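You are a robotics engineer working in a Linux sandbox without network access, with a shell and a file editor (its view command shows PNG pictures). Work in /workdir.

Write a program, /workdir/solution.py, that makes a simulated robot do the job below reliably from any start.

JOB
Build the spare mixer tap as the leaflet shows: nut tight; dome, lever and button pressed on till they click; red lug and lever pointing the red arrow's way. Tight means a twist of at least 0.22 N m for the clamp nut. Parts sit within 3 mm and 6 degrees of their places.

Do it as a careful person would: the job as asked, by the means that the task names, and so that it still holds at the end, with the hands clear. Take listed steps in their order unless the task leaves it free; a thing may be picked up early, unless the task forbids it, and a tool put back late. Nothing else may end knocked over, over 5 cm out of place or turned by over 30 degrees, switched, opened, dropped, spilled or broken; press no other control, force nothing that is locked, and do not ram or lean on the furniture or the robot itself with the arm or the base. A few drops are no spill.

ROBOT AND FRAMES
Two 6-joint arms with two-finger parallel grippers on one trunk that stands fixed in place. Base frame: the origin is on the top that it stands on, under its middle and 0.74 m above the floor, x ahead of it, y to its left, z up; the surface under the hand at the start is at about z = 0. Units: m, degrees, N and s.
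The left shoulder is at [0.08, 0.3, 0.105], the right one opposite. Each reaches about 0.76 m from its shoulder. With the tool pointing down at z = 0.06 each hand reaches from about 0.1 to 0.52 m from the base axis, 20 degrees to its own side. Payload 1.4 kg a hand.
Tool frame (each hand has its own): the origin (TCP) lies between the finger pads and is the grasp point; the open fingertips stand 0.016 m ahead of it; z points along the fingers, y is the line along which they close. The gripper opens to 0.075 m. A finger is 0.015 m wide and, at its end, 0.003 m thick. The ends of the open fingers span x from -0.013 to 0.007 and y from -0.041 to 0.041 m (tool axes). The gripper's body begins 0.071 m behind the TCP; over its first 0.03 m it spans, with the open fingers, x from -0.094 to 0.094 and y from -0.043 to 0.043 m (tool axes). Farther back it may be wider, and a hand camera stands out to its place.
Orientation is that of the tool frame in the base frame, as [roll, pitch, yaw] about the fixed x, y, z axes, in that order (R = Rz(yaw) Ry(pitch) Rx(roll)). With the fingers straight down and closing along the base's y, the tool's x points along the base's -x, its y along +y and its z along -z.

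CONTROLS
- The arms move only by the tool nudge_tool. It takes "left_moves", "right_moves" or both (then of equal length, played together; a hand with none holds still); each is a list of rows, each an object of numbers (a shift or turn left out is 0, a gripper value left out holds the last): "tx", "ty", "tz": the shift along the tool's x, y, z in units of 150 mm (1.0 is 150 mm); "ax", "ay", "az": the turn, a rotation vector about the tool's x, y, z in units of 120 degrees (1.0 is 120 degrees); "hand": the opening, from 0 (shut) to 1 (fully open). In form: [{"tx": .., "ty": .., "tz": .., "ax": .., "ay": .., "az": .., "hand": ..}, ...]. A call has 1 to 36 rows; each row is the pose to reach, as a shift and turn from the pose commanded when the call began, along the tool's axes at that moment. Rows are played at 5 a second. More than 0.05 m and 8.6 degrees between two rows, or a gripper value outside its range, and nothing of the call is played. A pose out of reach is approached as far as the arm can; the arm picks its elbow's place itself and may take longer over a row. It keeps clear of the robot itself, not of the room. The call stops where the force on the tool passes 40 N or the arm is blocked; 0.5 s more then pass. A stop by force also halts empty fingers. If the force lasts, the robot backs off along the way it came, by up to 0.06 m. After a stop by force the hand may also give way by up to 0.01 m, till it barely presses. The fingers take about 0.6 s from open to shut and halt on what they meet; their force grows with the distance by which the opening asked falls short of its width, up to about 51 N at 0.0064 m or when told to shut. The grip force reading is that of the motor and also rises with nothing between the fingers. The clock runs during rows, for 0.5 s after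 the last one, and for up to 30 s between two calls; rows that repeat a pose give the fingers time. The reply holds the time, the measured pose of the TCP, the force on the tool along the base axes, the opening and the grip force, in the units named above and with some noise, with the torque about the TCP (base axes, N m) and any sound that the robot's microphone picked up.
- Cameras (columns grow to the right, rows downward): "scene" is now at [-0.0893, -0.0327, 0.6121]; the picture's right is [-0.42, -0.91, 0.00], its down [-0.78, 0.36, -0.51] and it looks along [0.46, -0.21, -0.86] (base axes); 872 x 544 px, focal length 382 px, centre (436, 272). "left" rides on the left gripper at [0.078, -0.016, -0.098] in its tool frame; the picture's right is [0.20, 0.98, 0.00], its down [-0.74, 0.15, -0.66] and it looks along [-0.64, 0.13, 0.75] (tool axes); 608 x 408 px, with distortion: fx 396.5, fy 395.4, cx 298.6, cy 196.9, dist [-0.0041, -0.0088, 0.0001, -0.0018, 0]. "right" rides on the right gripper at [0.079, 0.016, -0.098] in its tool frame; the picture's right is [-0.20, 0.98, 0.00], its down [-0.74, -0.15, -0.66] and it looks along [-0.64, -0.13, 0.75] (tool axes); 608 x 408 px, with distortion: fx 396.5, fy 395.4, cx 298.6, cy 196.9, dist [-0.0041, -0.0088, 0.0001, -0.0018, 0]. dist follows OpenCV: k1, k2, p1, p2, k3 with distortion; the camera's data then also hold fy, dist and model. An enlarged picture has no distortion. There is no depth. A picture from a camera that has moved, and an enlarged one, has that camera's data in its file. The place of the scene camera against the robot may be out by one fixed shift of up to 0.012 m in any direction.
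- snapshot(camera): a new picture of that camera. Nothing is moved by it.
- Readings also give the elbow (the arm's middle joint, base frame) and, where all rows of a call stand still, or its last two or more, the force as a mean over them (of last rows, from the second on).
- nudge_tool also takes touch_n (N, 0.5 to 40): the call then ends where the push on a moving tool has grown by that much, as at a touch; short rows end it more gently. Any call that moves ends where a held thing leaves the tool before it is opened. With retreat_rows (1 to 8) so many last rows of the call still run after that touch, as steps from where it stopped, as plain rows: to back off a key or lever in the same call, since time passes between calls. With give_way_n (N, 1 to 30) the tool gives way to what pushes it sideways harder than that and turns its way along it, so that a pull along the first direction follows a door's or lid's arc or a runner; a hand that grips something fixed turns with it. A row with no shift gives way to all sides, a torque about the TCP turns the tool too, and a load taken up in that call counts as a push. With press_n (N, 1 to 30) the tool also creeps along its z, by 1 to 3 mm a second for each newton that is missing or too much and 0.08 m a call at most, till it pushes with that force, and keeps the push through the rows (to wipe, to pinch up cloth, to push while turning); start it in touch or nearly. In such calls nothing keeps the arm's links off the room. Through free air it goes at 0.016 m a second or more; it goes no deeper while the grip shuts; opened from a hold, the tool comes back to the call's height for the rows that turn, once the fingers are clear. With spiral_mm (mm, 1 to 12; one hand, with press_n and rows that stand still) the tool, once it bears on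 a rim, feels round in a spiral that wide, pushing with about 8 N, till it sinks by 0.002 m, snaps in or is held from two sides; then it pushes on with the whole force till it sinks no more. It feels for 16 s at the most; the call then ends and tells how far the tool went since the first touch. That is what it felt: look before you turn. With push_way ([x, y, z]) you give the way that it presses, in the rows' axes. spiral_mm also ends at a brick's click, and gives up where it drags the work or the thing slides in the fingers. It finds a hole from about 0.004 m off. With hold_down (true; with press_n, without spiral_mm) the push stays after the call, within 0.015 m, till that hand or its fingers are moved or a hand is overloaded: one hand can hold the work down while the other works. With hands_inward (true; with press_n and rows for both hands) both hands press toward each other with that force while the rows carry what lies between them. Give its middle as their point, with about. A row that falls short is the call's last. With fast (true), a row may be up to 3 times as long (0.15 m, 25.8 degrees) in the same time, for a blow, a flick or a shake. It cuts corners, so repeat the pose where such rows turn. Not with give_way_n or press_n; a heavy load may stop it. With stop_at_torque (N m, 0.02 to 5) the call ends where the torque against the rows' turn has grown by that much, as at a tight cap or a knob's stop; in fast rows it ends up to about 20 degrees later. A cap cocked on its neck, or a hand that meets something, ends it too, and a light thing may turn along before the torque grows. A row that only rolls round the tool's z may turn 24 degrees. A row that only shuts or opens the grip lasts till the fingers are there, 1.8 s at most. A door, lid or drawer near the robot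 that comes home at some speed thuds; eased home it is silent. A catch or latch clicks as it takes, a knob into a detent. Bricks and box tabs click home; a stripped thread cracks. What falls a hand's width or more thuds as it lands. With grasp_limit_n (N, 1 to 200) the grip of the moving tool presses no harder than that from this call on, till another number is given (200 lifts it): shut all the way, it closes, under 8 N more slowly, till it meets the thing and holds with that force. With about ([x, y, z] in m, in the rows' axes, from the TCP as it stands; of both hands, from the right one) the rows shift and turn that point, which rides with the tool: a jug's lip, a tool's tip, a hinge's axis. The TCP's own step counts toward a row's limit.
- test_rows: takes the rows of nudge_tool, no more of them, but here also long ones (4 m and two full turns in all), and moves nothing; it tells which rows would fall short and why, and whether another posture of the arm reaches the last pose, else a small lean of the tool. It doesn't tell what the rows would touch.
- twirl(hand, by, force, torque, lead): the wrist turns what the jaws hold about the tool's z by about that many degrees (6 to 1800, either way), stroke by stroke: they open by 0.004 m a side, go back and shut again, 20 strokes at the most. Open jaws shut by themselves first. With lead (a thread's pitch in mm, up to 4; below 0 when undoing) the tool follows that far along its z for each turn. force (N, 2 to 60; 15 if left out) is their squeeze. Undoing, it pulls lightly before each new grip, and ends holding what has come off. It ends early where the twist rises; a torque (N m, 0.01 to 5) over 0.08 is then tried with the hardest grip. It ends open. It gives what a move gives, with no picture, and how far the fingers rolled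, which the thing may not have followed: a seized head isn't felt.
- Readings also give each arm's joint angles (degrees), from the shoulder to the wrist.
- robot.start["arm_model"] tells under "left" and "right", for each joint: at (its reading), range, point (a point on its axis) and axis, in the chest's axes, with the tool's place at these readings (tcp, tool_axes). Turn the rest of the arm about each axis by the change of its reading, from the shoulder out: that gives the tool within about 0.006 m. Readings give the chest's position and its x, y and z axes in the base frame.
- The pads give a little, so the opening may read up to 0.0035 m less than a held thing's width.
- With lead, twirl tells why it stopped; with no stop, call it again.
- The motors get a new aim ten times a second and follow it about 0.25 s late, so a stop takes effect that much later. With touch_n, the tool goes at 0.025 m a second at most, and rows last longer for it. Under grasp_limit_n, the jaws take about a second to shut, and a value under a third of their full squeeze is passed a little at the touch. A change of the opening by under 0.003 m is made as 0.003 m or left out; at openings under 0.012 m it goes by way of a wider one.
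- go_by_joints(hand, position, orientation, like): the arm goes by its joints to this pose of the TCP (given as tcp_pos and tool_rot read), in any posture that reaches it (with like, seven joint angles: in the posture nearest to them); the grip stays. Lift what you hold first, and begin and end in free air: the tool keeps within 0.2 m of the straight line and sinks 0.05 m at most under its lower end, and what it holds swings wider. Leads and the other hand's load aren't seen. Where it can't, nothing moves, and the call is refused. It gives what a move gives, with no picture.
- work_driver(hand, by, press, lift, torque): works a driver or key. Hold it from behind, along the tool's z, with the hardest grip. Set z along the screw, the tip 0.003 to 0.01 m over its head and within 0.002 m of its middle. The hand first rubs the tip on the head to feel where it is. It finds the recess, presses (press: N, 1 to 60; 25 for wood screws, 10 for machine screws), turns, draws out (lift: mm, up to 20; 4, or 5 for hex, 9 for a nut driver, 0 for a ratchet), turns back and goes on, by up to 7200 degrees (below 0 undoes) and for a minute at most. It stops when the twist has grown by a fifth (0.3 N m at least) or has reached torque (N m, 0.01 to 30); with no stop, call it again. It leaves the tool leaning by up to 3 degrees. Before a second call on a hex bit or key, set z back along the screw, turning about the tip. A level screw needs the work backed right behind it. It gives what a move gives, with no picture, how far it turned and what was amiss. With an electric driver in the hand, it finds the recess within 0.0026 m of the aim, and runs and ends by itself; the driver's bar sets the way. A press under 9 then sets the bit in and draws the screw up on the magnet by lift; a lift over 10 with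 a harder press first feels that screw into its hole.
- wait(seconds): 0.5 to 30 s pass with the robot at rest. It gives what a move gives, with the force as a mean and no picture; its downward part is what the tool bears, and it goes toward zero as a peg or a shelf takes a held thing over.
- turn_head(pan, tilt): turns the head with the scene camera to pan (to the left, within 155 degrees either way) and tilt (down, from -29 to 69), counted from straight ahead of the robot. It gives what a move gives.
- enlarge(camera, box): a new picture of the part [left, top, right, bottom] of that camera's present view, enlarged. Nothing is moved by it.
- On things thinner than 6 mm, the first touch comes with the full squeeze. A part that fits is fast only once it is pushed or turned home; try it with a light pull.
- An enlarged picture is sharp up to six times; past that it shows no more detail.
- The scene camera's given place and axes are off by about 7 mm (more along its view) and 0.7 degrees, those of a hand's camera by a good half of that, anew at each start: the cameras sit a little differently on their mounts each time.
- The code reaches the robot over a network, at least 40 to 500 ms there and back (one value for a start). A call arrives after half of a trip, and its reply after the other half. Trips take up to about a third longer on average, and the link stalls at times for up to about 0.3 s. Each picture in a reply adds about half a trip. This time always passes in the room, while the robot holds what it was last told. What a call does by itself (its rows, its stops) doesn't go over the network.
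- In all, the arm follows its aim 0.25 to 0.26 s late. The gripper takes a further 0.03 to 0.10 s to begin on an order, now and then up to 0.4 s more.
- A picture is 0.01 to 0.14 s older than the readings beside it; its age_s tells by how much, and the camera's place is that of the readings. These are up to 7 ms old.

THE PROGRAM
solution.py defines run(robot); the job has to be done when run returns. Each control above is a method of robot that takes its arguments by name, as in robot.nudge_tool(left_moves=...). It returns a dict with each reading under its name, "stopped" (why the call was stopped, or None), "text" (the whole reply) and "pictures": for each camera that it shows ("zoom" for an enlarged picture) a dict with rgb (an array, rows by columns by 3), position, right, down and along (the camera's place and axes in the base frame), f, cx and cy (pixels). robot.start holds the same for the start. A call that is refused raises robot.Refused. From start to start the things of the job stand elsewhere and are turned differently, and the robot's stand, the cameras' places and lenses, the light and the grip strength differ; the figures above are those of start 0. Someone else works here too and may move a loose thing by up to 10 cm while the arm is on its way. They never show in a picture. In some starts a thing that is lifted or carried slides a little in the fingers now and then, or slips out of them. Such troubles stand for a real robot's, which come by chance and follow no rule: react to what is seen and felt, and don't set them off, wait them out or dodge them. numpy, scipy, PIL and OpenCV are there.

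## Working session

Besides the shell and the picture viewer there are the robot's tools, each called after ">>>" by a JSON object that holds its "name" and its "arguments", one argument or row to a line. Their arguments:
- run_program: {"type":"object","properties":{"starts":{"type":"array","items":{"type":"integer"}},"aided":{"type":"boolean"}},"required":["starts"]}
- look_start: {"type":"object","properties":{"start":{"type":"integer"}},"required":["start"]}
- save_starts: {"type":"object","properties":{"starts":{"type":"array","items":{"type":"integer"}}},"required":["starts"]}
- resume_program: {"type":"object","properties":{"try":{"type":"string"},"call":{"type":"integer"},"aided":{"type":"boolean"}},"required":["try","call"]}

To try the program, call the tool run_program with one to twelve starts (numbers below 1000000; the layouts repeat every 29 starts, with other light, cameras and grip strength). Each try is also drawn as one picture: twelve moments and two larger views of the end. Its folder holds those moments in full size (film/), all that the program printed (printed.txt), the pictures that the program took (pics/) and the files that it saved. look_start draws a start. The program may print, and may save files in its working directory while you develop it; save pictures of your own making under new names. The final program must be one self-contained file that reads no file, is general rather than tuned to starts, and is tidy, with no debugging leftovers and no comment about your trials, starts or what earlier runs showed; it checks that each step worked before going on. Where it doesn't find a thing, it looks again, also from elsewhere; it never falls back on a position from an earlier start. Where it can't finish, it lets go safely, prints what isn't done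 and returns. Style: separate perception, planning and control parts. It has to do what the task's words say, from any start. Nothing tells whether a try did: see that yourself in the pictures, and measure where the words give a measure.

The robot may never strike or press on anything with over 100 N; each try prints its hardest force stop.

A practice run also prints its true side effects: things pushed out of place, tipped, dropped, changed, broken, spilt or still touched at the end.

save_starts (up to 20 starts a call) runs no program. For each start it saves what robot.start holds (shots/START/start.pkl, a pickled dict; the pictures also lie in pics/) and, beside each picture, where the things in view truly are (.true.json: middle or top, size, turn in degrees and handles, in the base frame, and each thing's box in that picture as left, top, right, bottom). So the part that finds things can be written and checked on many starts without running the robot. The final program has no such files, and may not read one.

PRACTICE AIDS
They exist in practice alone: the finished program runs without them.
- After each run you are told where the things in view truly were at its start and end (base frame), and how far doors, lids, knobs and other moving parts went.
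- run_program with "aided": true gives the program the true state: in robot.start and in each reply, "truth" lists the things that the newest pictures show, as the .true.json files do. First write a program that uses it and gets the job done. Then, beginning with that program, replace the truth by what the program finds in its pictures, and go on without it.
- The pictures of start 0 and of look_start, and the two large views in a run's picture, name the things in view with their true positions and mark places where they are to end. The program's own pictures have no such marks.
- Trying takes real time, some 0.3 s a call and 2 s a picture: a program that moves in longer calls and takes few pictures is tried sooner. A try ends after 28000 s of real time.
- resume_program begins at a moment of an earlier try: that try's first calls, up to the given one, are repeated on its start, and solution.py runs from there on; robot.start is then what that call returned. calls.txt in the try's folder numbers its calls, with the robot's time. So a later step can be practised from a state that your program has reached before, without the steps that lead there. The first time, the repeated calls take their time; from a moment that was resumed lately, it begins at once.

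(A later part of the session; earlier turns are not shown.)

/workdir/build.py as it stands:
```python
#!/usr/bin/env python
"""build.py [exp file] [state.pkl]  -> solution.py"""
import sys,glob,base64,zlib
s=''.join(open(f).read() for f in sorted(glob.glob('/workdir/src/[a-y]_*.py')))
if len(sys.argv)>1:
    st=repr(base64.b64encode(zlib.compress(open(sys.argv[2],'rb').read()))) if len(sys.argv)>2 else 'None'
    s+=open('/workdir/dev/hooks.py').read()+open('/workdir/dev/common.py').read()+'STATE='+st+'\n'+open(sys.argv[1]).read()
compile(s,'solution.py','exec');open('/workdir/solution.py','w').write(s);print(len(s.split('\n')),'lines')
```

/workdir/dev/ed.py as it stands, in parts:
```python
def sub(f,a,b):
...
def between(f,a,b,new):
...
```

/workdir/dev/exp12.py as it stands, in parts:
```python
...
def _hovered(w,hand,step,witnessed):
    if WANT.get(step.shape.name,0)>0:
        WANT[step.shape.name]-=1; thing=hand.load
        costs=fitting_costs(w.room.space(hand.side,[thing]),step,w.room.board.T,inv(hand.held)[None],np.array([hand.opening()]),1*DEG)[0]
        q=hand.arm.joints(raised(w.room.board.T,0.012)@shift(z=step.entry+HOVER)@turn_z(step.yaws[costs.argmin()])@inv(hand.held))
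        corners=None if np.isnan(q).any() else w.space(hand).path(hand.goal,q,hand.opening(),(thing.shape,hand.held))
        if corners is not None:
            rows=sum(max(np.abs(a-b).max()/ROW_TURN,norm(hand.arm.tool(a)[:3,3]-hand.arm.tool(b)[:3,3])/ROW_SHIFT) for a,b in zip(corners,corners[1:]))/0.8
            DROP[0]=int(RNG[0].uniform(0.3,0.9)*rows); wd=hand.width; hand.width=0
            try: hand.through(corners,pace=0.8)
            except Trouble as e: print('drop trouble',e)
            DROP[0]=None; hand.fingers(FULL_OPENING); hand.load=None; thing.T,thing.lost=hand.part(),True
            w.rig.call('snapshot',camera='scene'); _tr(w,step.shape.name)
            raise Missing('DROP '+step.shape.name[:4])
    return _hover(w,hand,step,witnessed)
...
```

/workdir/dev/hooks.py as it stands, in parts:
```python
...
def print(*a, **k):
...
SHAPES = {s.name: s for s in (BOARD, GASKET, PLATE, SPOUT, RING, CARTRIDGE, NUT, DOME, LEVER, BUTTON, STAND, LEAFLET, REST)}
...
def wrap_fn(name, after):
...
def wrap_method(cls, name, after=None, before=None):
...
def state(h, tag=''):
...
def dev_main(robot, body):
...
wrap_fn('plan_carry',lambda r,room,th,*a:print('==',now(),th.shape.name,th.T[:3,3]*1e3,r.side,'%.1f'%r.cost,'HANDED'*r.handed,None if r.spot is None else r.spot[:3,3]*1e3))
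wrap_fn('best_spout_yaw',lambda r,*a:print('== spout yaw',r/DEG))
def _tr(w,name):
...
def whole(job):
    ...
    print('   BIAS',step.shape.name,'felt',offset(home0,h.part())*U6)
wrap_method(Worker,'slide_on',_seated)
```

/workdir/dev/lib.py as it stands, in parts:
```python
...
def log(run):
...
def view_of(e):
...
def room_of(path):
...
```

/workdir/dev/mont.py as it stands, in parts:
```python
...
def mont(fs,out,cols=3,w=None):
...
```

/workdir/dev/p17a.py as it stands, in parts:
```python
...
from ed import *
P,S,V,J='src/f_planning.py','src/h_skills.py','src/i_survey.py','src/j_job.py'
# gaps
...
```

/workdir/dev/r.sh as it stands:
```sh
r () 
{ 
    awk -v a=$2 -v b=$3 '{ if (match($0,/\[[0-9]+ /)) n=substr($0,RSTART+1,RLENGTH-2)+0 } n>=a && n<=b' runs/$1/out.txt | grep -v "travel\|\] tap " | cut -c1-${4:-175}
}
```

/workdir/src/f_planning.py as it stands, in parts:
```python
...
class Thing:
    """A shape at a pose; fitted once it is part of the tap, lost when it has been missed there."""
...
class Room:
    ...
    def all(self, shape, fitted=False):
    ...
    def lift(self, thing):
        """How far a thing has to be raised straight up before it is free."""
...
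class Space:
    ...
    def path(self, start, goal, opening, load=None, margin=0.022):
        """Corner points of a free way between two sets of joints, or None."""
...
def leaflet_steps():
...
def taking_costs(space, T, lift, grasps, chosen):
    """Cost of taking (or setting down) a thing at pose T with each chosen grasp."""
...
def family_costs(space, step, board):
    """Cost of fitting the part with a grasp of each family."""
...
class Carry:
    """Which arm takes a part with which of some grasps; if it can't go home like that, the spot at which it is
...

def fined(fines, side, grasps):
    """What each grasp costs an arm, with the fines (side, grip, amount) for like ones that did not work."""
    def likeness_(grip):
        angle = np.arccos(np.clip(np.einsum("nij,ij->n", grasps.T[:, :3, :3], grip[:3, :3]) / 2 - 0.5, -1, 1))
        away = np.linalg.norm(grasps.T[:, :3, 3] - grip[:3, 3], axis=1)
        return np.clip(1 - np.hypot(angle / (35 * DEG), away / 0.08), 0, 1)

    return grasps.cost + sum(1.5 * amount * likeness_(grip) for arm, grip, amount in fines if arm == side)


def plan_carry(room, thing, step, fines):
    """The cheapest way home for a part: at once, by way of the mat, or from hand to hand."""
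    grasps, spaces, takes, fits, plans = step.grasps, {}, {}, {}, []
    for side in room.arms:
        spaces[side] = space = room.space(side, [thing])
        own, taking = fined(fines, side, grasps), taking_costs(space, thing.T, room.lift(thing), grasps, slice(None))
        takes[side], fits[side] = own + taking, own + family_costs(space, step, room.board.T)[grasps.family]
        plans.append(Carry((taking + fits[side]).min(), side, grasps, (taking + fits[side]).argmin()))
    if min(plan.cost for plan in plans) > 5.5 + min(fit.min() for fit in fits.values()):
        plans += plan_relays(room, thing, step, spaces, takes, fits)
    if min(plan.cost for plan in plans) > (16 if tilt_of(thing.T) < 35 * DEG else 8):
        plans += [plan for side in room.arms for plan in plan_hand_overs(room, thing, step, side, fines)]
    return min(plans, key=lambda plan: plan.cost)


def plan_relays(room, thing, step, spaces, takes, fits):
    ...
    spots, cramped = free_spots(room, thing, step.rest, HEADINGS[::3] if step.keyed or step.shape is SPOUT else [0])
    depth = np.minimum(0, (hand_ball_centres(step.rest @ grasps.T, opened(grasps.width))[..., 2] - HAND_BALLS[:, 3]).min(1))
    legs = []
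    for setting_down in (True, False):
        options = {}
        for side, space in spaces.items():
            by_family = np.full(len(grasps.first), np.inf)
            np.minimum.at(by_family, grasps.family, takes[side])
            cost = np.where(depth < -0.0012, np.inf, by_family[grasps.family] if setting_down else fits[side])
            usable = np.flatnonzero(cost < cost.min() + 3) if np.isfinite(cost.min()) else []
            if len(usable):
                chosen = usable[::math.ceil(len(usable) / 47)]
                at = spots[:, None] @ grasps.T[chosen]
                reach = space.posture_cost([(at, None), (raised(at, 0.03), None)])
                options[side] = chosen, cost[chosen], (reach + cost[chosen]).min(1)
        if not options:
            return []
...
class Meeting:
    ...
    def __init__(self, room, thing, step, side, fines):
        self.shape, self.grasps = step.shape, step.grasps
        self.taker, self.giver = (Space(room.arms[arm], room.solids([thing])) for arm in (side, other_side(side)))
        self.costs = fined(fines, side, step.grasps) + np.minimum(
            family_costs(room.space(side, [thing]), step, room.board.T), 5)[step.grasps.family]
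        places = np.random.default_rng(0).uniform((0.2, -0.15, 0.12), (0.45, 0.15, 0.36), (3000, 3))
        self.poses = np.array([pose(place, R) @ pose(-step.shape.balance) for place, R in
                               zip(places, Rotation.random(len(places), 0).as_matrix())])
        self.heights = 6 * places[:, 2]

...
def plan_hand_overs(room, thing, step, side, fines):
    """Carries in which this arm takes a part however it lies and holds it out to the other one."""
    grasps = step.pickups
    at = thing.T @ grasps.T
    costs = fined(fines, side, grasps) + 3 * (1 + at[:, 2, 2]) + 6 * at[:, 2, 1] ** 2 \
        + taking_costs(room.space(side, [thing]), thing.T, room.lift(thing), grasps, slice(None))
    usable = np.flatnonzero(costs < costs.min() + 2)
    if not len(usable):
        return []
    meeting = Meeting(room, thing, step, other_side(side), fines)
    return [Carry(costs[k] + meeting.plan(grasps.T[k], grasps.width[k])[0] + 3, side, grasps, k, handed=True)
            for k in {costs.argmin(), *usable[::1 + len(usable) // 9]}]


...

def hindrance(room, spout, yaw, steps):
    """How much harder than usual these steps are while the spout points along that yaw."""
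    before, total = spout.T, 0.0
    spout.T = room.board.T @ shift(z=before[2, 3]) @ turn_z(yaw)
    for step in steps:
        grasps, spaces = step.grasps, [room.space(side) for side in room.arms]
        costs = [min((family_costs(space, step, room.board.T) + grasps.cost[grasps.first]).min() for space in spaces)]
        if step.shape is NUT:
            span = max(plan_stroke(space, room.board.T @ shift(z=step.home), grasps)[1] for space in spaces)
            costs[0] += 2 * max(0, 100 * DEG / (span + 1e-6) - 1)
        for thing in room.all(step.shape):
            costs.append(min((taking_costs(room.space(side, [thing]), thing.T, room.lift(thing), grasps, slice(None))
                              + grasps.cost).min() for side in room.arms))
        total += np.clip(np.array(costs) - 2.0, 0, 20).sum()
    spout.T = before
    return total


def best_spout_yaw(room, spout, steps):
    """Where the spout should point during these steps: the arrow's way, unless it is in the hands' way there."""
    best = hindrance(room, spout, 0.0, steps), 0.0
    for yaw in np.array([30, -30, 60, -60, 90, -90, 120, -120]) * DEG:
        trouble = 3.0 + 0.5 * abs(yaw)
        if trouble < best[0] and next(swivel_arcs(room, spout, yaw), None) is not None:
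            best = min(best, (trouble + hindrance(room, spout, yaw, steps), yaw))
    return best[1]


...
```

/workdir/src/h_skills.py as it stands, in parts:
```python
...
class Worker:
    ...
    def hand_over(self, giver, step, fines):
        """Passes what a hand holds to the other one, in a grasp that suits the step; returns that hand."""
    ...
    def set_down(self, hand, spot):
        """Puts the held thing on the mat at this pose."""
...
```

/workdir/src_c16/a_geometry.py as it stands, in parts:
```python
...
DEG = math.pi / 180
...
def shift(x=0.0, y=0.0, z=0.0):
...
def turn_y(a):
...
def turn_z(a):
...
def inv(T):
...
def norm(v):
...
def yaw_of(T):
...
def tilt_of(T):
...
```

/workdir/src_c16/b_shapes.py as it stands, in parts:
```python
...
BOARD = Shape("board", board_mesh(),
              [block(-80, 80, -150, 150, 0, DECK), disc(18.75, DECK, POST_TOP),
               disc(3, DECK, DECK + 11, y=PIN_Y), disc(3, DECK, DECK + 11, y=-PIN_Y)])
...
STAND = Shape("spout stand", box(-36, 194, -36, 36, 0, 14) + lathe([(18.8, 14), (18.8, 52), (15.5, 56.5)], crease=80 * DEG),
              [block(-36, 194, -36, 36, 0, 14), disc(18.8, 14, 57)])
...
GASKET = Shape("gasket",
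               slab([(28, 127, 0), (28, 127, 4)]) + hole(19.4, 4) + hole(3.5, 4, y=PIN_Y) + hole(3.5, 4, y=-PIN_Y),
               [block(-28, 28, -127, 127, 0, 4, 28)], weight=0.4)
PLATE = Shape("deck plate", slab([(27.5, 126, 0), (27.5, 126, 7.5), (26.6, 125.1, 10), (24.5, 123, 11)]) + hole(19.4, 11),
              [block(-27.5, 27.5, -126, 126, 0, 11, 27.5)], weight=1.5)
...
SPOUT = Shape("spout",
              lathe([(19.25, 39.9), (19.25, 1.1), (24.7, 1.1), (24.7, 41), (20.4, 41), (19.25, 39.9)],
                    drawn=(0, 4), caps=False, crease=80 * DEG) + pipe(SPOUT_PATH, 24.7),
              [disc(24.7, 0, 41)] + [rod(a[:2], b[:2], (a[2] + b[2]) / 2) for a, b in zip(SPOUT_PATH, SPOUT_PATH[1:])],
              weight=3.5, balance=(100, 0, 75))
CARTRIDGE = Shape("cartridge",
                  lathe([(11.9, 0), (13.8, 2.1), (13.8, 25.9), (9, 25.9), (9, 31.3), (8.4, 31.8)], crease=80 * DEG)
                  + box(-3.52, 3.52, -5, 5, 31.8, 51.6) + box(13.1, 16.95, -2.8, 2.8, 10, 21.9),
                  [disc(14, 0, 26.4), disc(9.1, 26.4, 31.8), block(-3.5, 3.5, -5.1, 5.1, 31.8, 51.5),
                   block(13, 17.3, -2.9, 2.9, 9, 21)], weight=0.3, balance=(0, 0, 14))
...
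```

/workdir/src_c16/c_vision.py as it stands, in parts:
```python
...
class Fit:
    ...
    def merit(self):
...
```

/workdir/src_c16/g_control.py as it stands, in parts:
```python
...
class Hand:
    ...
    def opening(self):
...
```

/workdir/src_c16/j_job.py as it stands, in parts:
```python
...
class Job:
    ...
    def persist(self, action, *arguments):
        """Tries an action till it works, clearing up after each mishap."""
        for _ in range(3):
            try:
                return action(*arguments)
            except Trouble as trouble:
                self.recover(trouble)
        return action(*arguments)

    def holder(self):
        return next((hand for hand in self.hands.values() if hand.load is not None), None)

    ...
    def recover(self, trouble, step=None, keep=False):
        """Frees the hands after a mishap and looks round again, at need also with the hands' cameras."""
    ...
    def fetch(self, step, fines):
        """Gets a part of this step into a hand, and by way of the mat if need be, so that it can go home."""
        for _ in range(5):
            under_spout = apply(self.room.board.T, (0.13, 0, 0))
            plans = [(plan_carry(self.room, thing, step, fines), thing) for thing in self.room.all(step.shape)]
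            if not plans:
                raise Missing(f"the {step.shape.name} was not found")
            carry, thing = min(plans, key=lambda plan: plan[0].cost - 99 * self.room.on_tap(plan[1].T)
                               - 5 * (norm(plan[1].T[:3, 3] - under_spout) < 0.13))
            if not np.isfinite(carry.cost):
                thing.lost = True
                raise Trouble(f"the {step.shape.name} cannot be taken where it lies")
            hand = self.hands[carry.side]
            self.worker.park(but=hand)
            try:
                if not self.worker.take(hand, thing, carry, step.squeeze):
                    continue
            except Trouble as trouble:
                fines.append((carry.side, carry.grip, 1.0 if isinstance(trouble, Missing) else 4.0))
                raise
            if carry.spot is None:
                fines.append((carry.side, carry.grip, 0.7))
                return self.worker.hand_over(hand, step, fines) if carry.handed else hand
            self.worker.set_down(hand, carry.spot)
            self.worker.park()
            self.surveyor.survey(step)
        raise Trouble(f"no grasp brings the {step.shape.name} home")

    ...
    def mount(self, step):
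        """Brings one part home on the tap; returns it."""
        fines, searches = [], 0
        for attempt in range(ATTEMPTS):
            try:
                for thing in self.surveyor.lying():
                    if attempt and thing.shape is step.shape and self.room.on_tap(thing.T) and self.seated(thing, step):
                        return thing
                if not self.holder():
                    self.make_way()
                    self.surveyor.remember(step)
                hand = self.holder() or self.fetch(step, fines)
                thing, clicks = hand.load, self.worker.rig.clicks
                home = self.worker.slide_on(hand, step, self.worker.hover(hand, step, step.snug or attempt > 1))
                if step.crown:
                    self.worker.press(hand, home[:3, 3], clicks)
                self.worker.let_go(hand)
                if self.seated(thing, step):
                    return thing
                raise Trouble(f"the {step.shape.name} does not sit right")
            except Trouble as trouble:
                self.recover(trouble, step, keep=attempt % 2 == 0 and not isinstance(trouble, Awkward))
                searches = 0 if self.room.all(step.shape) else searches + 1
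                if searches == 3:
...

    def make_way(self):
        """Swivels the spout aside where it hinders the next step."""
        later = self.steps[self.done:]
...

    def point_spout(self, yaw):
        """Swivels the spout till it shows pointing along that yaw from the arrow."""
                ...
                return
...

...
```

```bash
cd /workdir; cat > dev/p17b.py <<'E'
import sys; sys.path.insert(0,'dev')
from ed import *
P,S,V,J='src/f_planning.py','src/h_skills.py','src/i_survey.py','src/j_job.py'
between(P,'def fined(fines','def plan_carry','''class Fines:
    """The grips, as (side, grip, amount), with which a part could not be taken where it lies or was not fitted."""

    def __init__(self):
        self.taking, self.fitting = [], []


def fined(fines, side, grasps):
    """What each grasp costs an arm for being like grips that did not work."""
    total = np.zeros(len(grasps.T))
    for arm, grip, amount in fines:
        angle = np.arccos(np.clip(np.einsum("nij,ij->n", grasps.T[:, :3, :3], grip[:3, :3]) / 2 - 0.5, -1, 1))
        away = np.linalg.norm(grasps.T[:, :3, 3] - grip[:3, 3], axis=1)
        total += (arm == side) * amount * np.clip(1 - np.hypot(angle / (35 * DEG), away / 0.08), 0, 1)
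    return total


''')
sub(P,'''        own, taking = fined(fines, side, grasps), taking_costs(space, thing.T, room.lift(thing), grasps, slice(None))
        takes[side], fits[side] = own + taking, own + family_costs(space, step, room.board.T)[grasps.family]
        plans.append(Carry((taking + fits[side]).min(), side, grasps, (taking + fits[side]).argmin()))
''','''        takes[side] = grasps.cost + fined(fines.taking, side, grasps) \\
            + taking_costs(space, thing.T, room.lift(thing), grasps, slice(None))
        fits[side] = fined(fines.fitting, side, grasps) + family_costs(space, step, room.board.T)[grasps.family]
        plans.append(Carry((takes[side] + fits[side]).min(), side, grasps, (takes[side] + fits[side]).argmin()))
''')
sub(P,'by_family[grasps.family] if setting_down else fits[side])','by_family[grasps.family] if setting_down else fits[side] + grasps.cost)')
sub(P,'''        self.costs = fined(fines, side, step.grasps) + np.minimum(''','''        self.costs = step.grasps.cost + fined(fines.fitting, side, step.grasps) + np.minimum(''')
sub(P,'''    costs = fined(fines, side, grasps) + 3 * (1''','''    costs = grasps.cost + fined(fines.taking, side, grasps) + 3 * (1''')
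sub(J,'''                fines.append((carry.side, carry.grip, 1.0 if isinstance(trouble, Missing) else 4.0))
''','''                fines.taking.append((carry.side, carry.grip, 1.5 if isinstance(trouble, Missing) else 6.0))
''')
sub(J,'''                fines.append((carry.side, carry.grip, 0.7))
                return self.worker.hand_over(hand, step, fines) if carry.handed else hand
            self.worker.set_down(hand, carry.spot)
''','''                (fines.taking if carry.handed else fines.fitting).append((carry.side, carry.grip, 1.0))
                return self.worker.hand_over(hand, step, fines) if carry.handed else hand
            self.worker.set_down(hand, carry.spot)
            fines.taking.clear()
''')
sub(J,'fines, searches = [], 0','fines, searches = Fines(), 0')
sub(J,'''                    self.make_way()
''','''                    self.make_way(wary=len(fines.fitting) > 2)
''')
sub(J,'''            except Trouble as trouble:
                self.recover(trouble, step, keep=attempt % 2 == 0 and not isinstance(trouble, Awkward))
''','''            except Trouble as trouble:
                awkward = isinstance(trouble, Awkward) and self.holder()
                if awkward:
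                    fines.fitting.append((awkward.side, inv(awkward.held), 3.0))
                self.recover(trouble, step, keep=attempt % 2 == 0 and not awkward)
''')
between(J,'    def make_way(self):','    def point_spout','''    def make_way(self, wary):
        """Swivels the spout aside where it hinders the next step; if wary, also where it only narrows the choice."""
        later = self.steps[self.done:]
        for spout in self.room.all(SPOUT, fitted=True):
            now = yaw_of(inv(self.room.board.T) @ spout.T)
            if wary:
                self.point_spout(best_spout_yaw(self.room, spout, later[:1], choice=8))
            elif later[0] is self.steps[self.steps.index(self.spout_step) + 1] or hindrance(self.room, spout, now, later[:1]) > 5:
                self.point_spout(best_spout_yaw(self.room, spout, later))

''')
sub(P,'''def hindrance(room, spout, yaw, steps):
    """How much harder than usual these steps are while the spout points along that yaw."""''','''def hindrance(room, spout, yaw, steps, choice=1):
    """How much harder than usual these steps are while the spout points along that yaw, if there is to be a choice
    of so many grasps."""''')
sub(P,'''        costs = [min((family_costs(space, step, room.board.T) + grasps.cost[grasps.first]).min() for space in spaces)]
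''','''        fits = np.concatenate([family_costs(space, step, room.board.T) + grasps.cost[grasps.first] for space in spaces])
        costs = [np.minimum(np.sort(fits)[:choice], 22).mean()]
''')
sub(P,'def best_spout_yaw(room, spout, steps):','def best_spout_yaw(room, spout, steps, choice=1):')
sub(P,'best = hindrance(room, spout, 0.0, steps), 0.0','best = hindrance(room, spout, 0.0, steps, choice), 0.0')
sub(P,'hindrance(room, spout, yaw, steps), yaw))','hindrance(room, spout, yaw, steps, choice), yaw))')
sub('dev/hooks.py',"wrap_fn('best_spout_yaw',lambda r,*a:","wrap_fn('best_spout_yaw',lambda r,*a,**k:")
sub('dev/hooks.py',"wrap_method(Worker,'slide_on',_seated)","wrap_method(Worker,'slide_on',_seated)\nwrap_method(Worker,'hangs_on',lambda r,w,h,*a:state(h,'hangs %s'%r))")
sub('dev/exp12.py',"np.array([hand.opening()]),1*DEG)","np.array([hand.opening()]),True)")
E
python dev/p17b.py; cat dev/ed.py; cd dev; cat > t17.py <<'E'
from lib import *
steps=leaflet_steps()
room,st=room_of('039_start129/state_271_cartridge.pkl')
step=steps[5];thing=room.all(CARTRIDGE)[0];thing.T=shift(.1548,.0474,0)@turn_z(120*DEG)
f=Fines()
for k in range(4):
    t=time.time();c=plan_carry(room,thing,step,f);print(c.side,round(c.cost,2),c.spot is None,'lean',np.arccos(-c.grip[2,2])/DEG,time.time()-t)
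    f.fitting+=[(c.side,c.grip,1.0),(c.side,c.grip@turn_y(2.4*DEG),3.0)]
print(best_spout_yaw(room,room.all(SPOUT,True)[0],[step],8)/DEG)
room,st=room_of('039_start127/state_084*')
c=plan_carry(room,room.all(PLATE)[0],steps[1],Fines());print(c.side,c.cost,np.arccos(-c.grip[2,2])/DEG,c.grip[:3,3])
L=log('039_start128');e=[e for e in L if e['n']>77 and 'world' in e][0]
room,st=room_of('039_start128/state_057*');room.things=[Thing(SHAPES[n],T,f) for n,T,f in e['world']['things']];room.board=room.all(BOARD,True)[0]
if not room.all(GASKET):
    e=[e for e in L if e['n']>77 and 'world' in e and any(t[0]=='gasket' for t in e['world']['things'])][0];room.things=[Thing(SHAPES[n],T,f) for n,T,f in e['world']['things']];room.board=room.all(BOARD,True)[0]
g=room.all(GASKET)[0];print(g.T[:3,3],tilt_of(g.T)/DEG)
t=time.time();c=plan_carry(room,g,steps[0],Fines());print(c.side,c.cost,np.arccos(-c.grip[2,2])/DEG,c.grip[:3,3],c.spot,c.handed,time.time()-t)
E
python t17.py
```

```text
def sub(f,a,b):
    f='/workdir/'+f;s=open(f).read();assert s.count(a)==1,(f,a,s.count(a));open(f,'w').write(s.replace(a,b))
def between(f,a,b,new):
    f='/workdir/'+f;s=open(f).read();assert s.count(a)==1,(f,a,s.count(a));i=s.index(a);j=s.index(b,i+1) if b else len(s);open(f,'w').write(s[:i]+new+s[j:])
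left 1.83 True lean 29.99999999999999 0.11445856094360352
left 5.62 True lean 29.99999999999999 0.11669254302978516
left 9.42 True lean 29.99999999999999 0.11937069892883301
left 13.21 True lean 29.99999999999999 0.11553740501403809
29.999999999999996
left 1.6463934098247979 10.000000000000012 [0.     0.021  0.0172]
[0.2605 0.1373 0.0056] 10.646022785984567
left 8.083172419956435 0.0 [0.     0.093  0.0163] [[-0.     1.     0.     0.33 ]
 [-1.    -0.     0.     0.435]
 [ 0.     0.     1.     0.   ]
 [ 0.     0.     0.     1.   ]] False 0.26454782485961914
```

```bash
cd /workdir; cat > dev/exp13.py <<'E'
def body(job):
    job.steps_all=job.steps
    n=job.done
    b=Job.mount
    def once(self,step):
        if self.done>n: raise RuntimeError('enough')
        return b(self,step)
    Job.mount=once
    whole(job)
def run(robot): dev_main(robot,body)
E
python build.py dev/exp13.py runs/039_start125/state_135_spout.pkl
```

```text
3397 lines
```

>>> {"name": "resume_program", "arguments": {
  "try": "runs/039_start125",
  "call": 135
}}

```text
start 125: the program ran to its end; ended at 303 s after 57 calls; force stops 0; side effects: none; picture: runs/040_start125/film.png
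truly, at the start (base frame, m): mixer tap body middle [0.312, -0.134, 0.064], turned 173.0 degrees; deck gasket middle [0.249, 0.061, 0.016], turned -22.0 degrees; deck plate middle [0.283, 0.147, 0.02], turned -22.0 degrees; bearing ring middle [0.489, -0.664, 0.004], turned -156.0 degrees; swivel spout middle [0.481, -0.499, 0.077], turned 4.0 degrees; bearing ring middle [0.216, -0.292, 0.004], turned -40.0 degrees; tap cartridge middle [0.287, -0.554, 0.026], turned 78.0 degrees; clamp nut middle [0.371, -0.55, 0.009], turned 35.0 degrees; dome cover middle [0.119, -0.48, 0.013], turned 4.0 degrees; steel lever middle [0.198, -0.597, 0.017], turned -113.0 degrees; lever button middle [0.367, -0.455, 0.005], turned 18.0 degrees; plate rest middle [0.266, 0.104, 0.007], turned -112.0 degrees; spout stand middle [0.481, -0.492, 0.029], turned -86.0 degrees
truly, at the end (base frame, m): mixer tap body middle [0.312, -0.134, 0.064], turned 173.0 degrees; deck gasket middle [0.311, -0.134, 0.043], turned -7.0 degrees; deck plate middle [0.312, -0.134, 0.051], turned -7.0 degrees; bearing ring middle [0.489, -0.664, 0.004], turned -156.0 degrees; swivel spout middle [0.392, -0.101, 0.125], turned 113.0 degrees; bearing ring middle [0.311, -0.134, 0.06], turned 3.0 degrees; tap cartridge middle [0.287, -0.554, 0.026], turned 78.0 degrees; clamp nut middle [0.371, -0.55, 0.009], turned 35.0 degrees; dome cover middle [0.119, -0.48, 0.013], turned 4.0 degrees; steel lever middle [0.198, -0.597, 0.017], turned -113.0 degrees; lever button middle [0.367, -0.455, 0.005], turned 18.0 degrees
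done 4 149 stand came up with the spout. | EXC 
    if self.done>n: raise RuntimeError('enough')
                    ^^^^^^^^^^^^^^^^^^^^^^^^^^^^
RuntimeError: enough
```

```bash
cd /workdir; . dev/r.sh; r 040_start125 135 175 | cut -c1-150 | grep -v "tapfit" | head -40; cd dev; python - <<'E'
from lib import *
L=log('040_start125')
ims=[view_of(e).rgb for e in L if 'pic' in e and (145<e['n']<150 or 160<e['n']<175)]
print([e['n'] for e in L if 'pic' in e and (145<e['n']<150 or 160<e['n']<175)])
mont(ims[:6],'/tmp/m.png',3,420)
E
```

```text
== [136 212s] spout [ 472.22 -416.2    14.1 ] right 0.2  None
[138 218s] front spout 0.82 89 [ 474.33 -416.26   14.93] -87 1 [ 2.12 -0.05  0.83 -1.21  0.25 -0.63]
   [139 220s] settled miss [-0.45  0.18 -1.   -0.02  0.34  0.05] F [-0.1  0.4  0.2] M [ 0.02  0.02 -0.01] op 42.6 0.0
   [141 222s] settled miss [ 0.47 -0.21 -1.11 -0.01  0.03 -0.09] F [ 0.7 -0.4 -0.5] M [-0.02 -0.02  0.  ] op 42.6 0.0
   [142 223s] fingers miss [ 0.27  0.18 -1.61  0.09  0.11 -0.06] F [-0.6  1.8 -1.2] M [ 0.01 -0.06 -0.05] op 25.0 53.2
   [145 227s] hangs True miss [-2.75  3.45 -6.82  0.67  1.59  0.18] F [-1.   0.7 -5.9] M [-0.03 -0.03  0.03] op 24.3 52.8
   [148 233s] fingers miss [-1.11  0.28 -0.96 -0.02  0.44 -0.11] F [ 0.5 -0.2 -0.1] M [-0.02  0.02  0.01] op 40.2 0.1
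Trying again, as the stand came up with the spout.
[153 239s] front board 0.97 328 [ 305.86 -137.63    0.01] 84 0 [ 0.   -0.03  0.01 -0.    0.   -0.  ]
[155 239s] front spout 0.89 303 [ 468.38 -412.04   20.56] -87 2 [-11.15   7.04  -1.64   5.67   0.92  -0.7 ]
== survey [155 239s] lack [] 291 32
== [156 239s] spout [ 472.87 -417.4    14.22] right 0.5  None
[158 246s] front spout 0.81 77 [ 477.03 -418.43   16.01] -88 1 [ 4.16 -1.03  1.79 -0.54 -0.3  -1.25]
   [159 248s] settled miss [-0.24  0.46 -0.91  0.02  0.25  0.19] F [-0.8  0.5 -0.3] M [0.01 0.01 0.  ] op 43.2 0.0
   [161 250s] settled miss [ 0.5   0.05  0.1  -0.08 -0.13 -0.09] F [ 0.  -1.1  0.2] M [ 0.03  0.05 -0.01] op 43.2 0.1
   [162 251s] fingers miss [ 1.41  1.05  1.    0.32 -0.44 -0.04] F [-0.6 -1.2 -0.1] M [ 0.16 -0.15  0.02] op 25.0 53.2
   [165 254s] hangs False miss [ 1.21 -0.29 -1.74 -0.29  0.13  0.24] F [-0.1  0.5 -3.4] M [-0.01 -0.04  0.  ] op 24.5 53.0
[168 262s] held 0.93 288 [-0.14  0.47  0.82  6.77  0.85 -0.94]
   [169 264s] settled miss [-0.05 -0.12  1.59  0.09 -0.46 -0.1 ] F [ 0.1  0.1 -3.1] M [ 0.01 -0.02 -0.02] op 24.3 52.9
[169 264s] witness [-31.15  19.76 -27.69  80.41 -28.78  91.74]
[172 270s] held 0.88 276 [-0.12  0.2   0.54 -0.09  0.15 -0.03]
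[172 270s] TRI spout [0.85 0.76] 424 [ 0.08  0.3  -0.   -0.33 -0.14  0.48] depth 4.95
   [173 272s] settled miss [ 0.52 -0.23 -1.64 -0.    0.28 -0.06] F [ 1.5  0.6 -3.7] M [0.02 0.01 0.  ] op 24.3 52.7
[175 272s] held 0.88 271 [ 0.08 -0.9  -0.55  0.61  0.08 -0.57]
[175 272s] TRI spout [0.88 0.73] 421 [-0.   -0.36 -0.04 -0.49 -0.14  0.64] depth 4.68
[164, 165, 168, 171, 172, 174]
```

View /tmp/m.png

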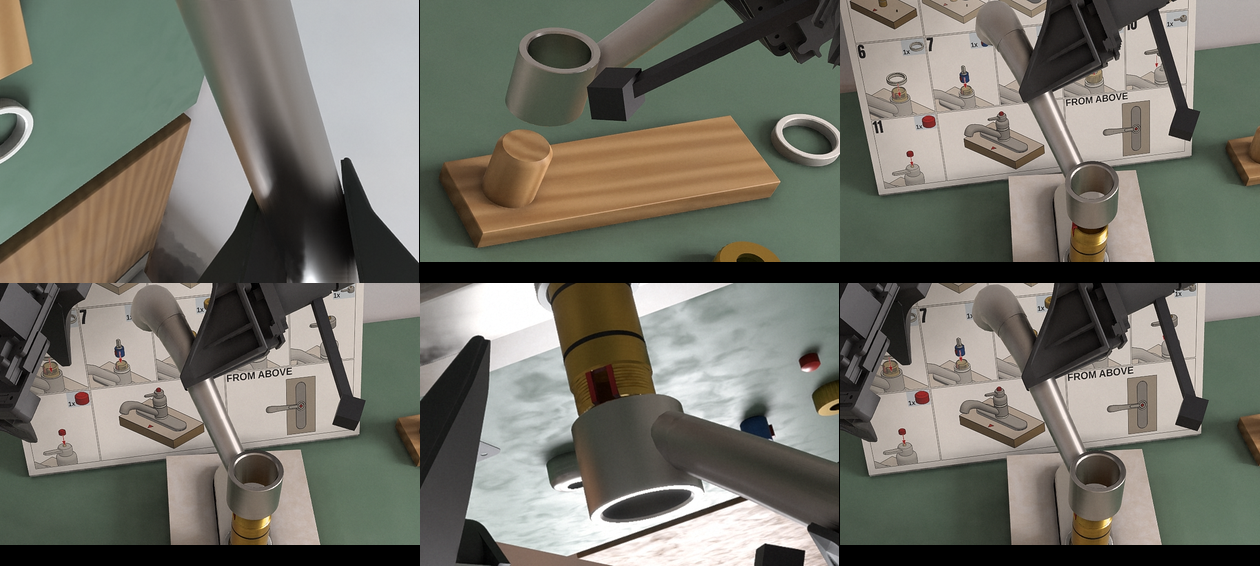

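```bash
cd /workdir; python - <<'E'
import sys; sys.path.insert(0,'dev')
from ed import *
sub('dev/hooks.py',"wrap_method(Worker,'hangs_on',lambda r,w,h,*a:state(h,'hangs %s'%r))","""wrap_method(Worker,'hangs_on',lambda r,w,h,*a:(state(h,'hangs %s'%r),print('   MERITS',np.array(MERITS[-4:]))))
MERITS=[]
wrap_fn('locate',lambda r,v,m,*a:MERITS.append(r[1].merit()) if m is STAND.mesh else None)""")
E
sed -i "s/if self.done>n: raise RuntimeError('enough')/if self.done>n: raise SystemError/; s/    whole(job)/    try: whole(job)\n    except SystemError: pass/" dev/exp13.py; python build.py dev/exp13.py runs/039_start129/state_271_cartridge.pkl
```

```text
3400 lines
```

>>> {"name": "resume_program", "arguments": {
  "try": "runs/039_start129",
  "call": 271
}}

```text
start 129: the program ran to its end; ended at 567 s after 88 calls; force stops 0; side effects: none; picture: runs/041_start129/film.png
truly, at the start (base frame, m): mixer tap body middle [0.312, 0.227, 0.064], turned -88.0 degrees; deck gasket middle [0.294, 0.481, 0.016], turned -11.0 degrees; deck plate middle [0.311, 0.571, 0.02], turned -11.0 degrees; bearing ring middle [0.44, 0.188, 0.004], turned -11.0 degrees; swivel spout middle [0.528, -0.077, 0.027], turned -108.0 degrees; bearing ring middle [0.181, 0.022, 0.004], turned -149.0 degrees; tap cartridge middle [0.159, -0.185, 0.026], turned -63.0 degrees; clamp nut middle [0.14, 0.133, 0.009], turned -136.0 degrees; dome cover middle [0.307, -0.002, 0.013], turned -86.0 degrees; steel lever middle [0.134, -0.065, 0.017], turned -67.0 degrees; lever button middle [0.616, -0.078, 0.005], turned -101.0 degrees; leaflet middle [0.604, 0.27, 0.133], turned -90.0 degrees; spout stand middle [0.527, -0.106, 0.029], turned -69.0 degrees; plate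 rest middle [0.303, 0.526, 0.007], turned -101.0 degrees
truly, at the end (base frame, m): mixer tap body middle [0.289, 0.247, 0.064], turned -88.0 degrees; deck gasket middle [0.289, 0.247, 0.043], turned 92.0 degrees; deck plate middle [0.289, 0.248, 0.051], turned -88.0 degrees; bearing ring middle [0.289, 0.247, 0.11], turned -18.0 degrees; swivel spout middle [0.203, 0.248, 0.125], turned -90.0 degrees; bearing ring middle [0.289, 0.247, 0.06], turned -153.0 degrees; tap cartridge middle [0.288, 0.247, 0.131], turned -88.0 degrees; clamp nut middle [0.14, 0.133, 0.009], turned -136.0 degrees; dome cover middle [0.307, -0.002, 0.013], turned -86.0 degrees; steel lever middle [0.134, -0.065, 0.017], turned -67.0 degrees; lever button middle [0.616, -0.078, 0.005], turned -101.0 degrees
done 6
```

```bash
cd /workdir; . dev/r.sh; r 041_start129 290 345 | cut -c1-140 | grep -v "tapfit\|settled" | head -40; python build.py dev/exp13.py runs/039_start132/state_481_button.pkl
```

```text
[291 444s] front cartridge 0.81 271 [153.67  49.8    4.46] -60 0 [ 0.32 -1.54  5.15  0.17 -0.21  0.16]
== survey [291 444s] lack [] 373 44
== [291 444s] cartridge [155.43  50.27  -0.04] right 3.5  [120.  50.   0.]
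[293 451s] front cartridge 0.69 217 [154.57  47.84  -0.72] -60 0 [-1.64 -2.64 -0.68 -0.34  0.06 29.38]
   [296 456s] fingers miss [ 1.34 -1.25 -1.38 -0.14 -0.21  0.17] F [-0.5 -0.7 -1. ] M [ 0.04  0.01 -0.04] op 26.8 27.8
[300 466s] held 0.73 220 [-0.42 -0.13 -1.49 -0.73  2.66 -1.05]
   [301 468s] lower to 0.0 lag 0.9 miss [ 0.39  0.25  0.86 -0.15 -0.14  0.25] F [ 0.1 -0.6  0.2] M [-0.01  0.02 -0.01] op 26.8 28.2
   [302 469s] bear [3.] at 0.0 lag -0.8 miss [-0.47 -1.17 -1.65 -0.29 -0.01  0.2 ] F [0.  1.6 2.4] M [-0.01 -0.02 -0.04] op 26.8 27.6
   [304 471s] fingers miss [-0.17 -0.52 -1.27 -0.07 -0.08  0.01] F [0.2 0.5 0.6] M [-0.04  0.06  0.03] op 42.9 0.0
[309 479s] front board 0.95 371 [289.07 249.11  -0.03] -178 0 [ 0.05 -0.01 -0.03 -0.02  0.01 -0.02]
[311 479s] front cartridge 0.84 285 [119.15  49.94   5.18] -89 0 [-0.37 -1.91  6.    0.4  -0.14  0.51]
== survey [311 479s] lack [] 373 44
== [311 479s] cartridge [120.78  50.42   0.18] right 3.6  [120.  50.   0.]
[314 488s] front cartridge 0.72 253 [120.15  48.84  -0.33] -90 0 [-1.42 -1.38 -0.51 -0.06  0.35 29.43]
   [318 494s] fingers miss [-0.94 -0.6  -0.34 -0.12 -0.02 -0.32] F [0.8 0.7 1.9] M [-0.03 -0.01  0.01] op 26.8 27.9
[322 505s] held 0.72 253 [-1.85 -0.11 -0.51 -0.55  2.59 -0.43]
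   [323 507s] lower to 0.0 lag -0.2 miss [-0.33 -0.73 -0.22 -0.14  0.23  0.08] F [ 1.6 -0.1  0.8] M [0.   0.02 0.01] op 26.8 28.1
   [324 508s] bear [3.] at 0.0 lag -0.6 miss [-0.52 -0.73 -0.62 -0.14  0.23  0.18] F [ 0.2 -0.5  2.8] M [-0.01  0.05 -0.01] op 26.8 28.0
   [326 510s] fingers miss [ 0.19 -0.92 -0.98  0.   -0.   -0.1 ] F [0.1 0.1 0.2] M [ 0.    0.   -0.01] op 42.9 0.2
[331 518s] front board 0.94 369 [289.09 249.12  -0.07] -178 0 [ 0.07  0.01 -0.07 -0.01  0.01 -0.02]
[333 518s] front cartridge 0.89 302 [118.79  51.44   5.06] 120 0 [-0.61  2.22  5.69  0.1  -0.27 -0.2 ]
== survey [333 518s] lack [] 371 43
== [333 518s] cartridge [120.47  52.02   0.06] left 1.2  None
[335 525s] front cartridge 0.76 254 [119.3   51.12   1.88] 120 0 [-1.17 -0.91  1.82 -0.16  0.28 -0.06]
   [338 530s] fingers miss [ 0.39  0.39 -0.7   0.07  0.05 -0.08] F [0.1 0.1 0.5] M [0.02 0.02 0.  ] op 9.1 34.2
[341 537s] held 0.74 228 [-1.92  0.03  1.82  0.23  2.28 -0.79]
[344 541s] witness [ 48.92  33.61 -44.41  66.57  33.65 -51.38]
3400 lines
```

>>> {"name": "resume_program", "arguments": {
  "try": "runs/039_start132",
  "call": 481
}}

```text
start 132: the program ran to its end; ended at 898 s after 66 calls; force stops 0; side effects: none; picture: runs/042_start132/film.png
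truly, at the start (base frame, m): mixer tap body middle [0.254, 0.195, 0.064], turned -144.0 degrees; deck gasket middle [0.537, 0.3, 0.016], turned -36.0 degrees; deck plate middle [0.59, 0.375, 0.02], turned -36.0 degrees; bearing ring middle [0.134, -0.102, 0.004], turned 83.0 degrees; swivel spout middle [0.461, 0.133, 0.023], turned 133.0 degrees; bearing ring middle [0.305, 0.019, 0.004], turned -64.0 degrees; tap cartridge middle [0.351, -0.21, 0.026], turned 0.0 degrees; clamp nut middle [0.058, 0.093, 0.009], turned 106.0 degrees; dome cover middle [0.235, -0.058, 0.013], turned -163.0 degrees; steel lever middle [-0.021, -0.114, 0.017], turned -136.0 degrees; lever button middle [0.342, -0.298, 0.005], turned -167.0 degrees; spout stand middle [0.253, -0.175, 0.029], turned -135.0 degrees; plate rest middle [0.563, 0.337, 0.007], turned -126.0 degrees; leaflet middle [0.618, -0.024, 0.133], turned -135.0 degrees
truly, at the end (base frame, m): mixer tap body middle [0.254, 0.195, 0.064], turned -144.0 degrees; deck gasket middle [0.253, 0.195, 0.043], turned 36.0 degrees; deck plate middle [0.254, 0.196, 0.051], turned 36.0 degrees; bearing ring middle [0.255, 0.195, 0.06], turned -165.0 degrees; swivel spout middle [0.204, 0.265, 0.125], turned -144.0 degrees; bearing ring middle [0.254, 0.196, 0.11], turned -37.0 degrees; dome cover middle [0.254, 0.195, 0.127], turned -126.0 degrees; steel lever middle [0.239, 0.215, 0.159], turned -143.0 degrees; lever button middle [0.254, 0.195, 0.169], turned -168.0 degrees
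done 10 547 The tap is built.
```

```bash
cd /workdir; . dev/r.sh; r 042_start132 488 530 | cut -c1-140 | grep -v "settled" | head -40
```

```text
[491 811s]   tapfit 0.87 144 [ 0.23 -0.23  0.2  -0.02  0.16  0.01]
[491 811s] held 0.84 160 [-0.06  0.65 -2.19 -0.14 -2.1   0.46]
[491 811s]   tapfit 0.87 144 [ 0.23 -0.23  0.2  -0.02  0.16  0.01]
[493 814s] witness None
[495 814s]   tapfit 0.80 181 [ 2.36 -1.07  0.1  -0.07  0.13 -0.13]
[495 814s] held 0.84 165 [ 0.33  0.14 -0.53  0.01 -0.13  0.12]
[495 814s]   tapfit 0.55 304 [ 0.4   0.56 -0.14 -0.16  0.05 -0.03]
[495 814s] TRI button [0.78 0.77] 294 [ 0.1  -0.17  0.07  0.66  0.98 -0.11] depth 3.42
[499 818s]   tapfit 0.79 174 [ 2.33 -0.89  0.24 -0.05  0.17 -0.1 ]
[499 818s] held 0.85 166 [ 0.1   0.19 -0.39 -0.24 -1.16  0.61]
[499 818s]   tapfit 0.60 329 [ 0.4   0.58 -0.18 -0.16  0.06 -0.04]
[499 818s] TRI button [0.77 0.76] 286 [ 0.24 -0.12 -0.15  0.49  0.93  0.04] depth 4.07
   [500 820s] lower to 173.0 lag -0.5 miss [ 0.52  0.51 -0.47 -0.1   0.03 -0.08] F [-0.4  1.4  0.3] M [ 0.01  0.04 -0.02] op 15.8 52.6
   [503 824s] lower to 167.3 lag 1.5 miss [-0.08  0.12  1.47  0.18  0.23  0.38] F [-1.2 -4.4 -2.9] M [ 0.   -0.02 -0.02] op 15.8 53.0
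   [504 825s] bear [2.5] at 167.3 lag -1.0 miss [-1.16  0.46 -2.48 -0.3   0.45  0.42] F [ 0.9 -1.   1.4] M [-0.01 -0.01  0.02] op 15.8 53.0
   [505 826s] bear [2.5] at 167.3 lag -1.5 miss [-0.46  0.19 -1.45 -0.09  0.37  0.4 ] F [0.9 1.6 3.4] M [ 0.02  0.03 -0.01] op 15.8 52.9
   BIAS button felt [-0.58  0.17  0.34 -0.09  0.37  0.4 ]
  [506 828.1] None heard: snap
   [506 828s] push 9 miss [-1.96  0.4  -4.61 -0.54  0.79  0.66] F [-0.6 -0.5  6.9] M [ 0.08 -0.05 -0.01] op 15.8 52.6
   [509 832s] fingers miss [ 0.39 -0.13 -0.13 -0.25  0.02 -0.03] F [-0.5  0.3  0.7] M [0.01 0.   0.  ] op 31.7 0.1
[512 838s] ontap button 0.97 262 [   0.12   -0.06  164.      0.13    0.28 -129.54]
[513 838s] ontap spout 0.74 173 [-0.31  0.12 63.96 -0.12  0.97 -5.01]
== swivel [513 838s] -5.010916110630241 to 0.0
   [520 853s] fingers miss [ 0.11 -1.   -3.45 -0.31  0.03 -0.04] F [0.1 2.1 1.6] M [-0.01 -0.03 -0.05] op 24.8 15.7
   [525 859s] fingers miss [-1.03 -0.17  1.54  0.18  0.33  0.63] F [0.2 1.6 0.6] M [ 0.   -0.01 -0.02] op 41.3 0.0
[529 866s] ontap spout 0.72 170 [-0.09  0.3  64.78 -0.28  0.99 -2.39]
== swivel [529 866s] -2.394440921447907 to 2.3944409214479143
```

```bash
cd /workdir/dev; python - <<'E'
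from lib import *
import glob
fs=[f'../runs/041_start129/fit_{n}_front.jpg' for n in (291,293,311,314,333,335)]
mont([cv2.imread(f)[...,::-1] for f in fs],'/tmp/m.png',3,420)
E
grep -n "^def cartridge_mesh" -A12 ../src/b_shapes.py; grep -n "^CARTRIDGE" -A6 ../src/b_shapes.py
```

```text
151:CARTRIDGE = Shape("cartridge",
152-                  lathe([(11.9, 0), (13.8, 2.1), (13.8, 25.9), (9, 25.9), (9, 31.3), (8.4, 31.8)], crease=80 * DEG)
153-                  + box(-3.52, 3.52, -5, 5, 31.8, 51.6) + box(13.1, 16.95, -2.8, 2.8, 10, 21.9),
154-                  [disc(14, 0, 26.4), disc(9.1, 26.4, 31.8), block(-3.5, 3.5, -5.1, 5.1, 31.8, 51.5),
155-                   block(13, 17.3, -2.9, 2.9, 9, 21)], weight=0.3, balance=(0, 0, 14))
156-NUT = Shape("clamp nut", lathe([(21.4, 0), (21.4, 16.6), (20.3, 17.7), (9.6, 17.7), (9.6, 13.7)],
157-                               drawn=(2, 3, 4), crease=80 * DEG) + bore(18.5),
```

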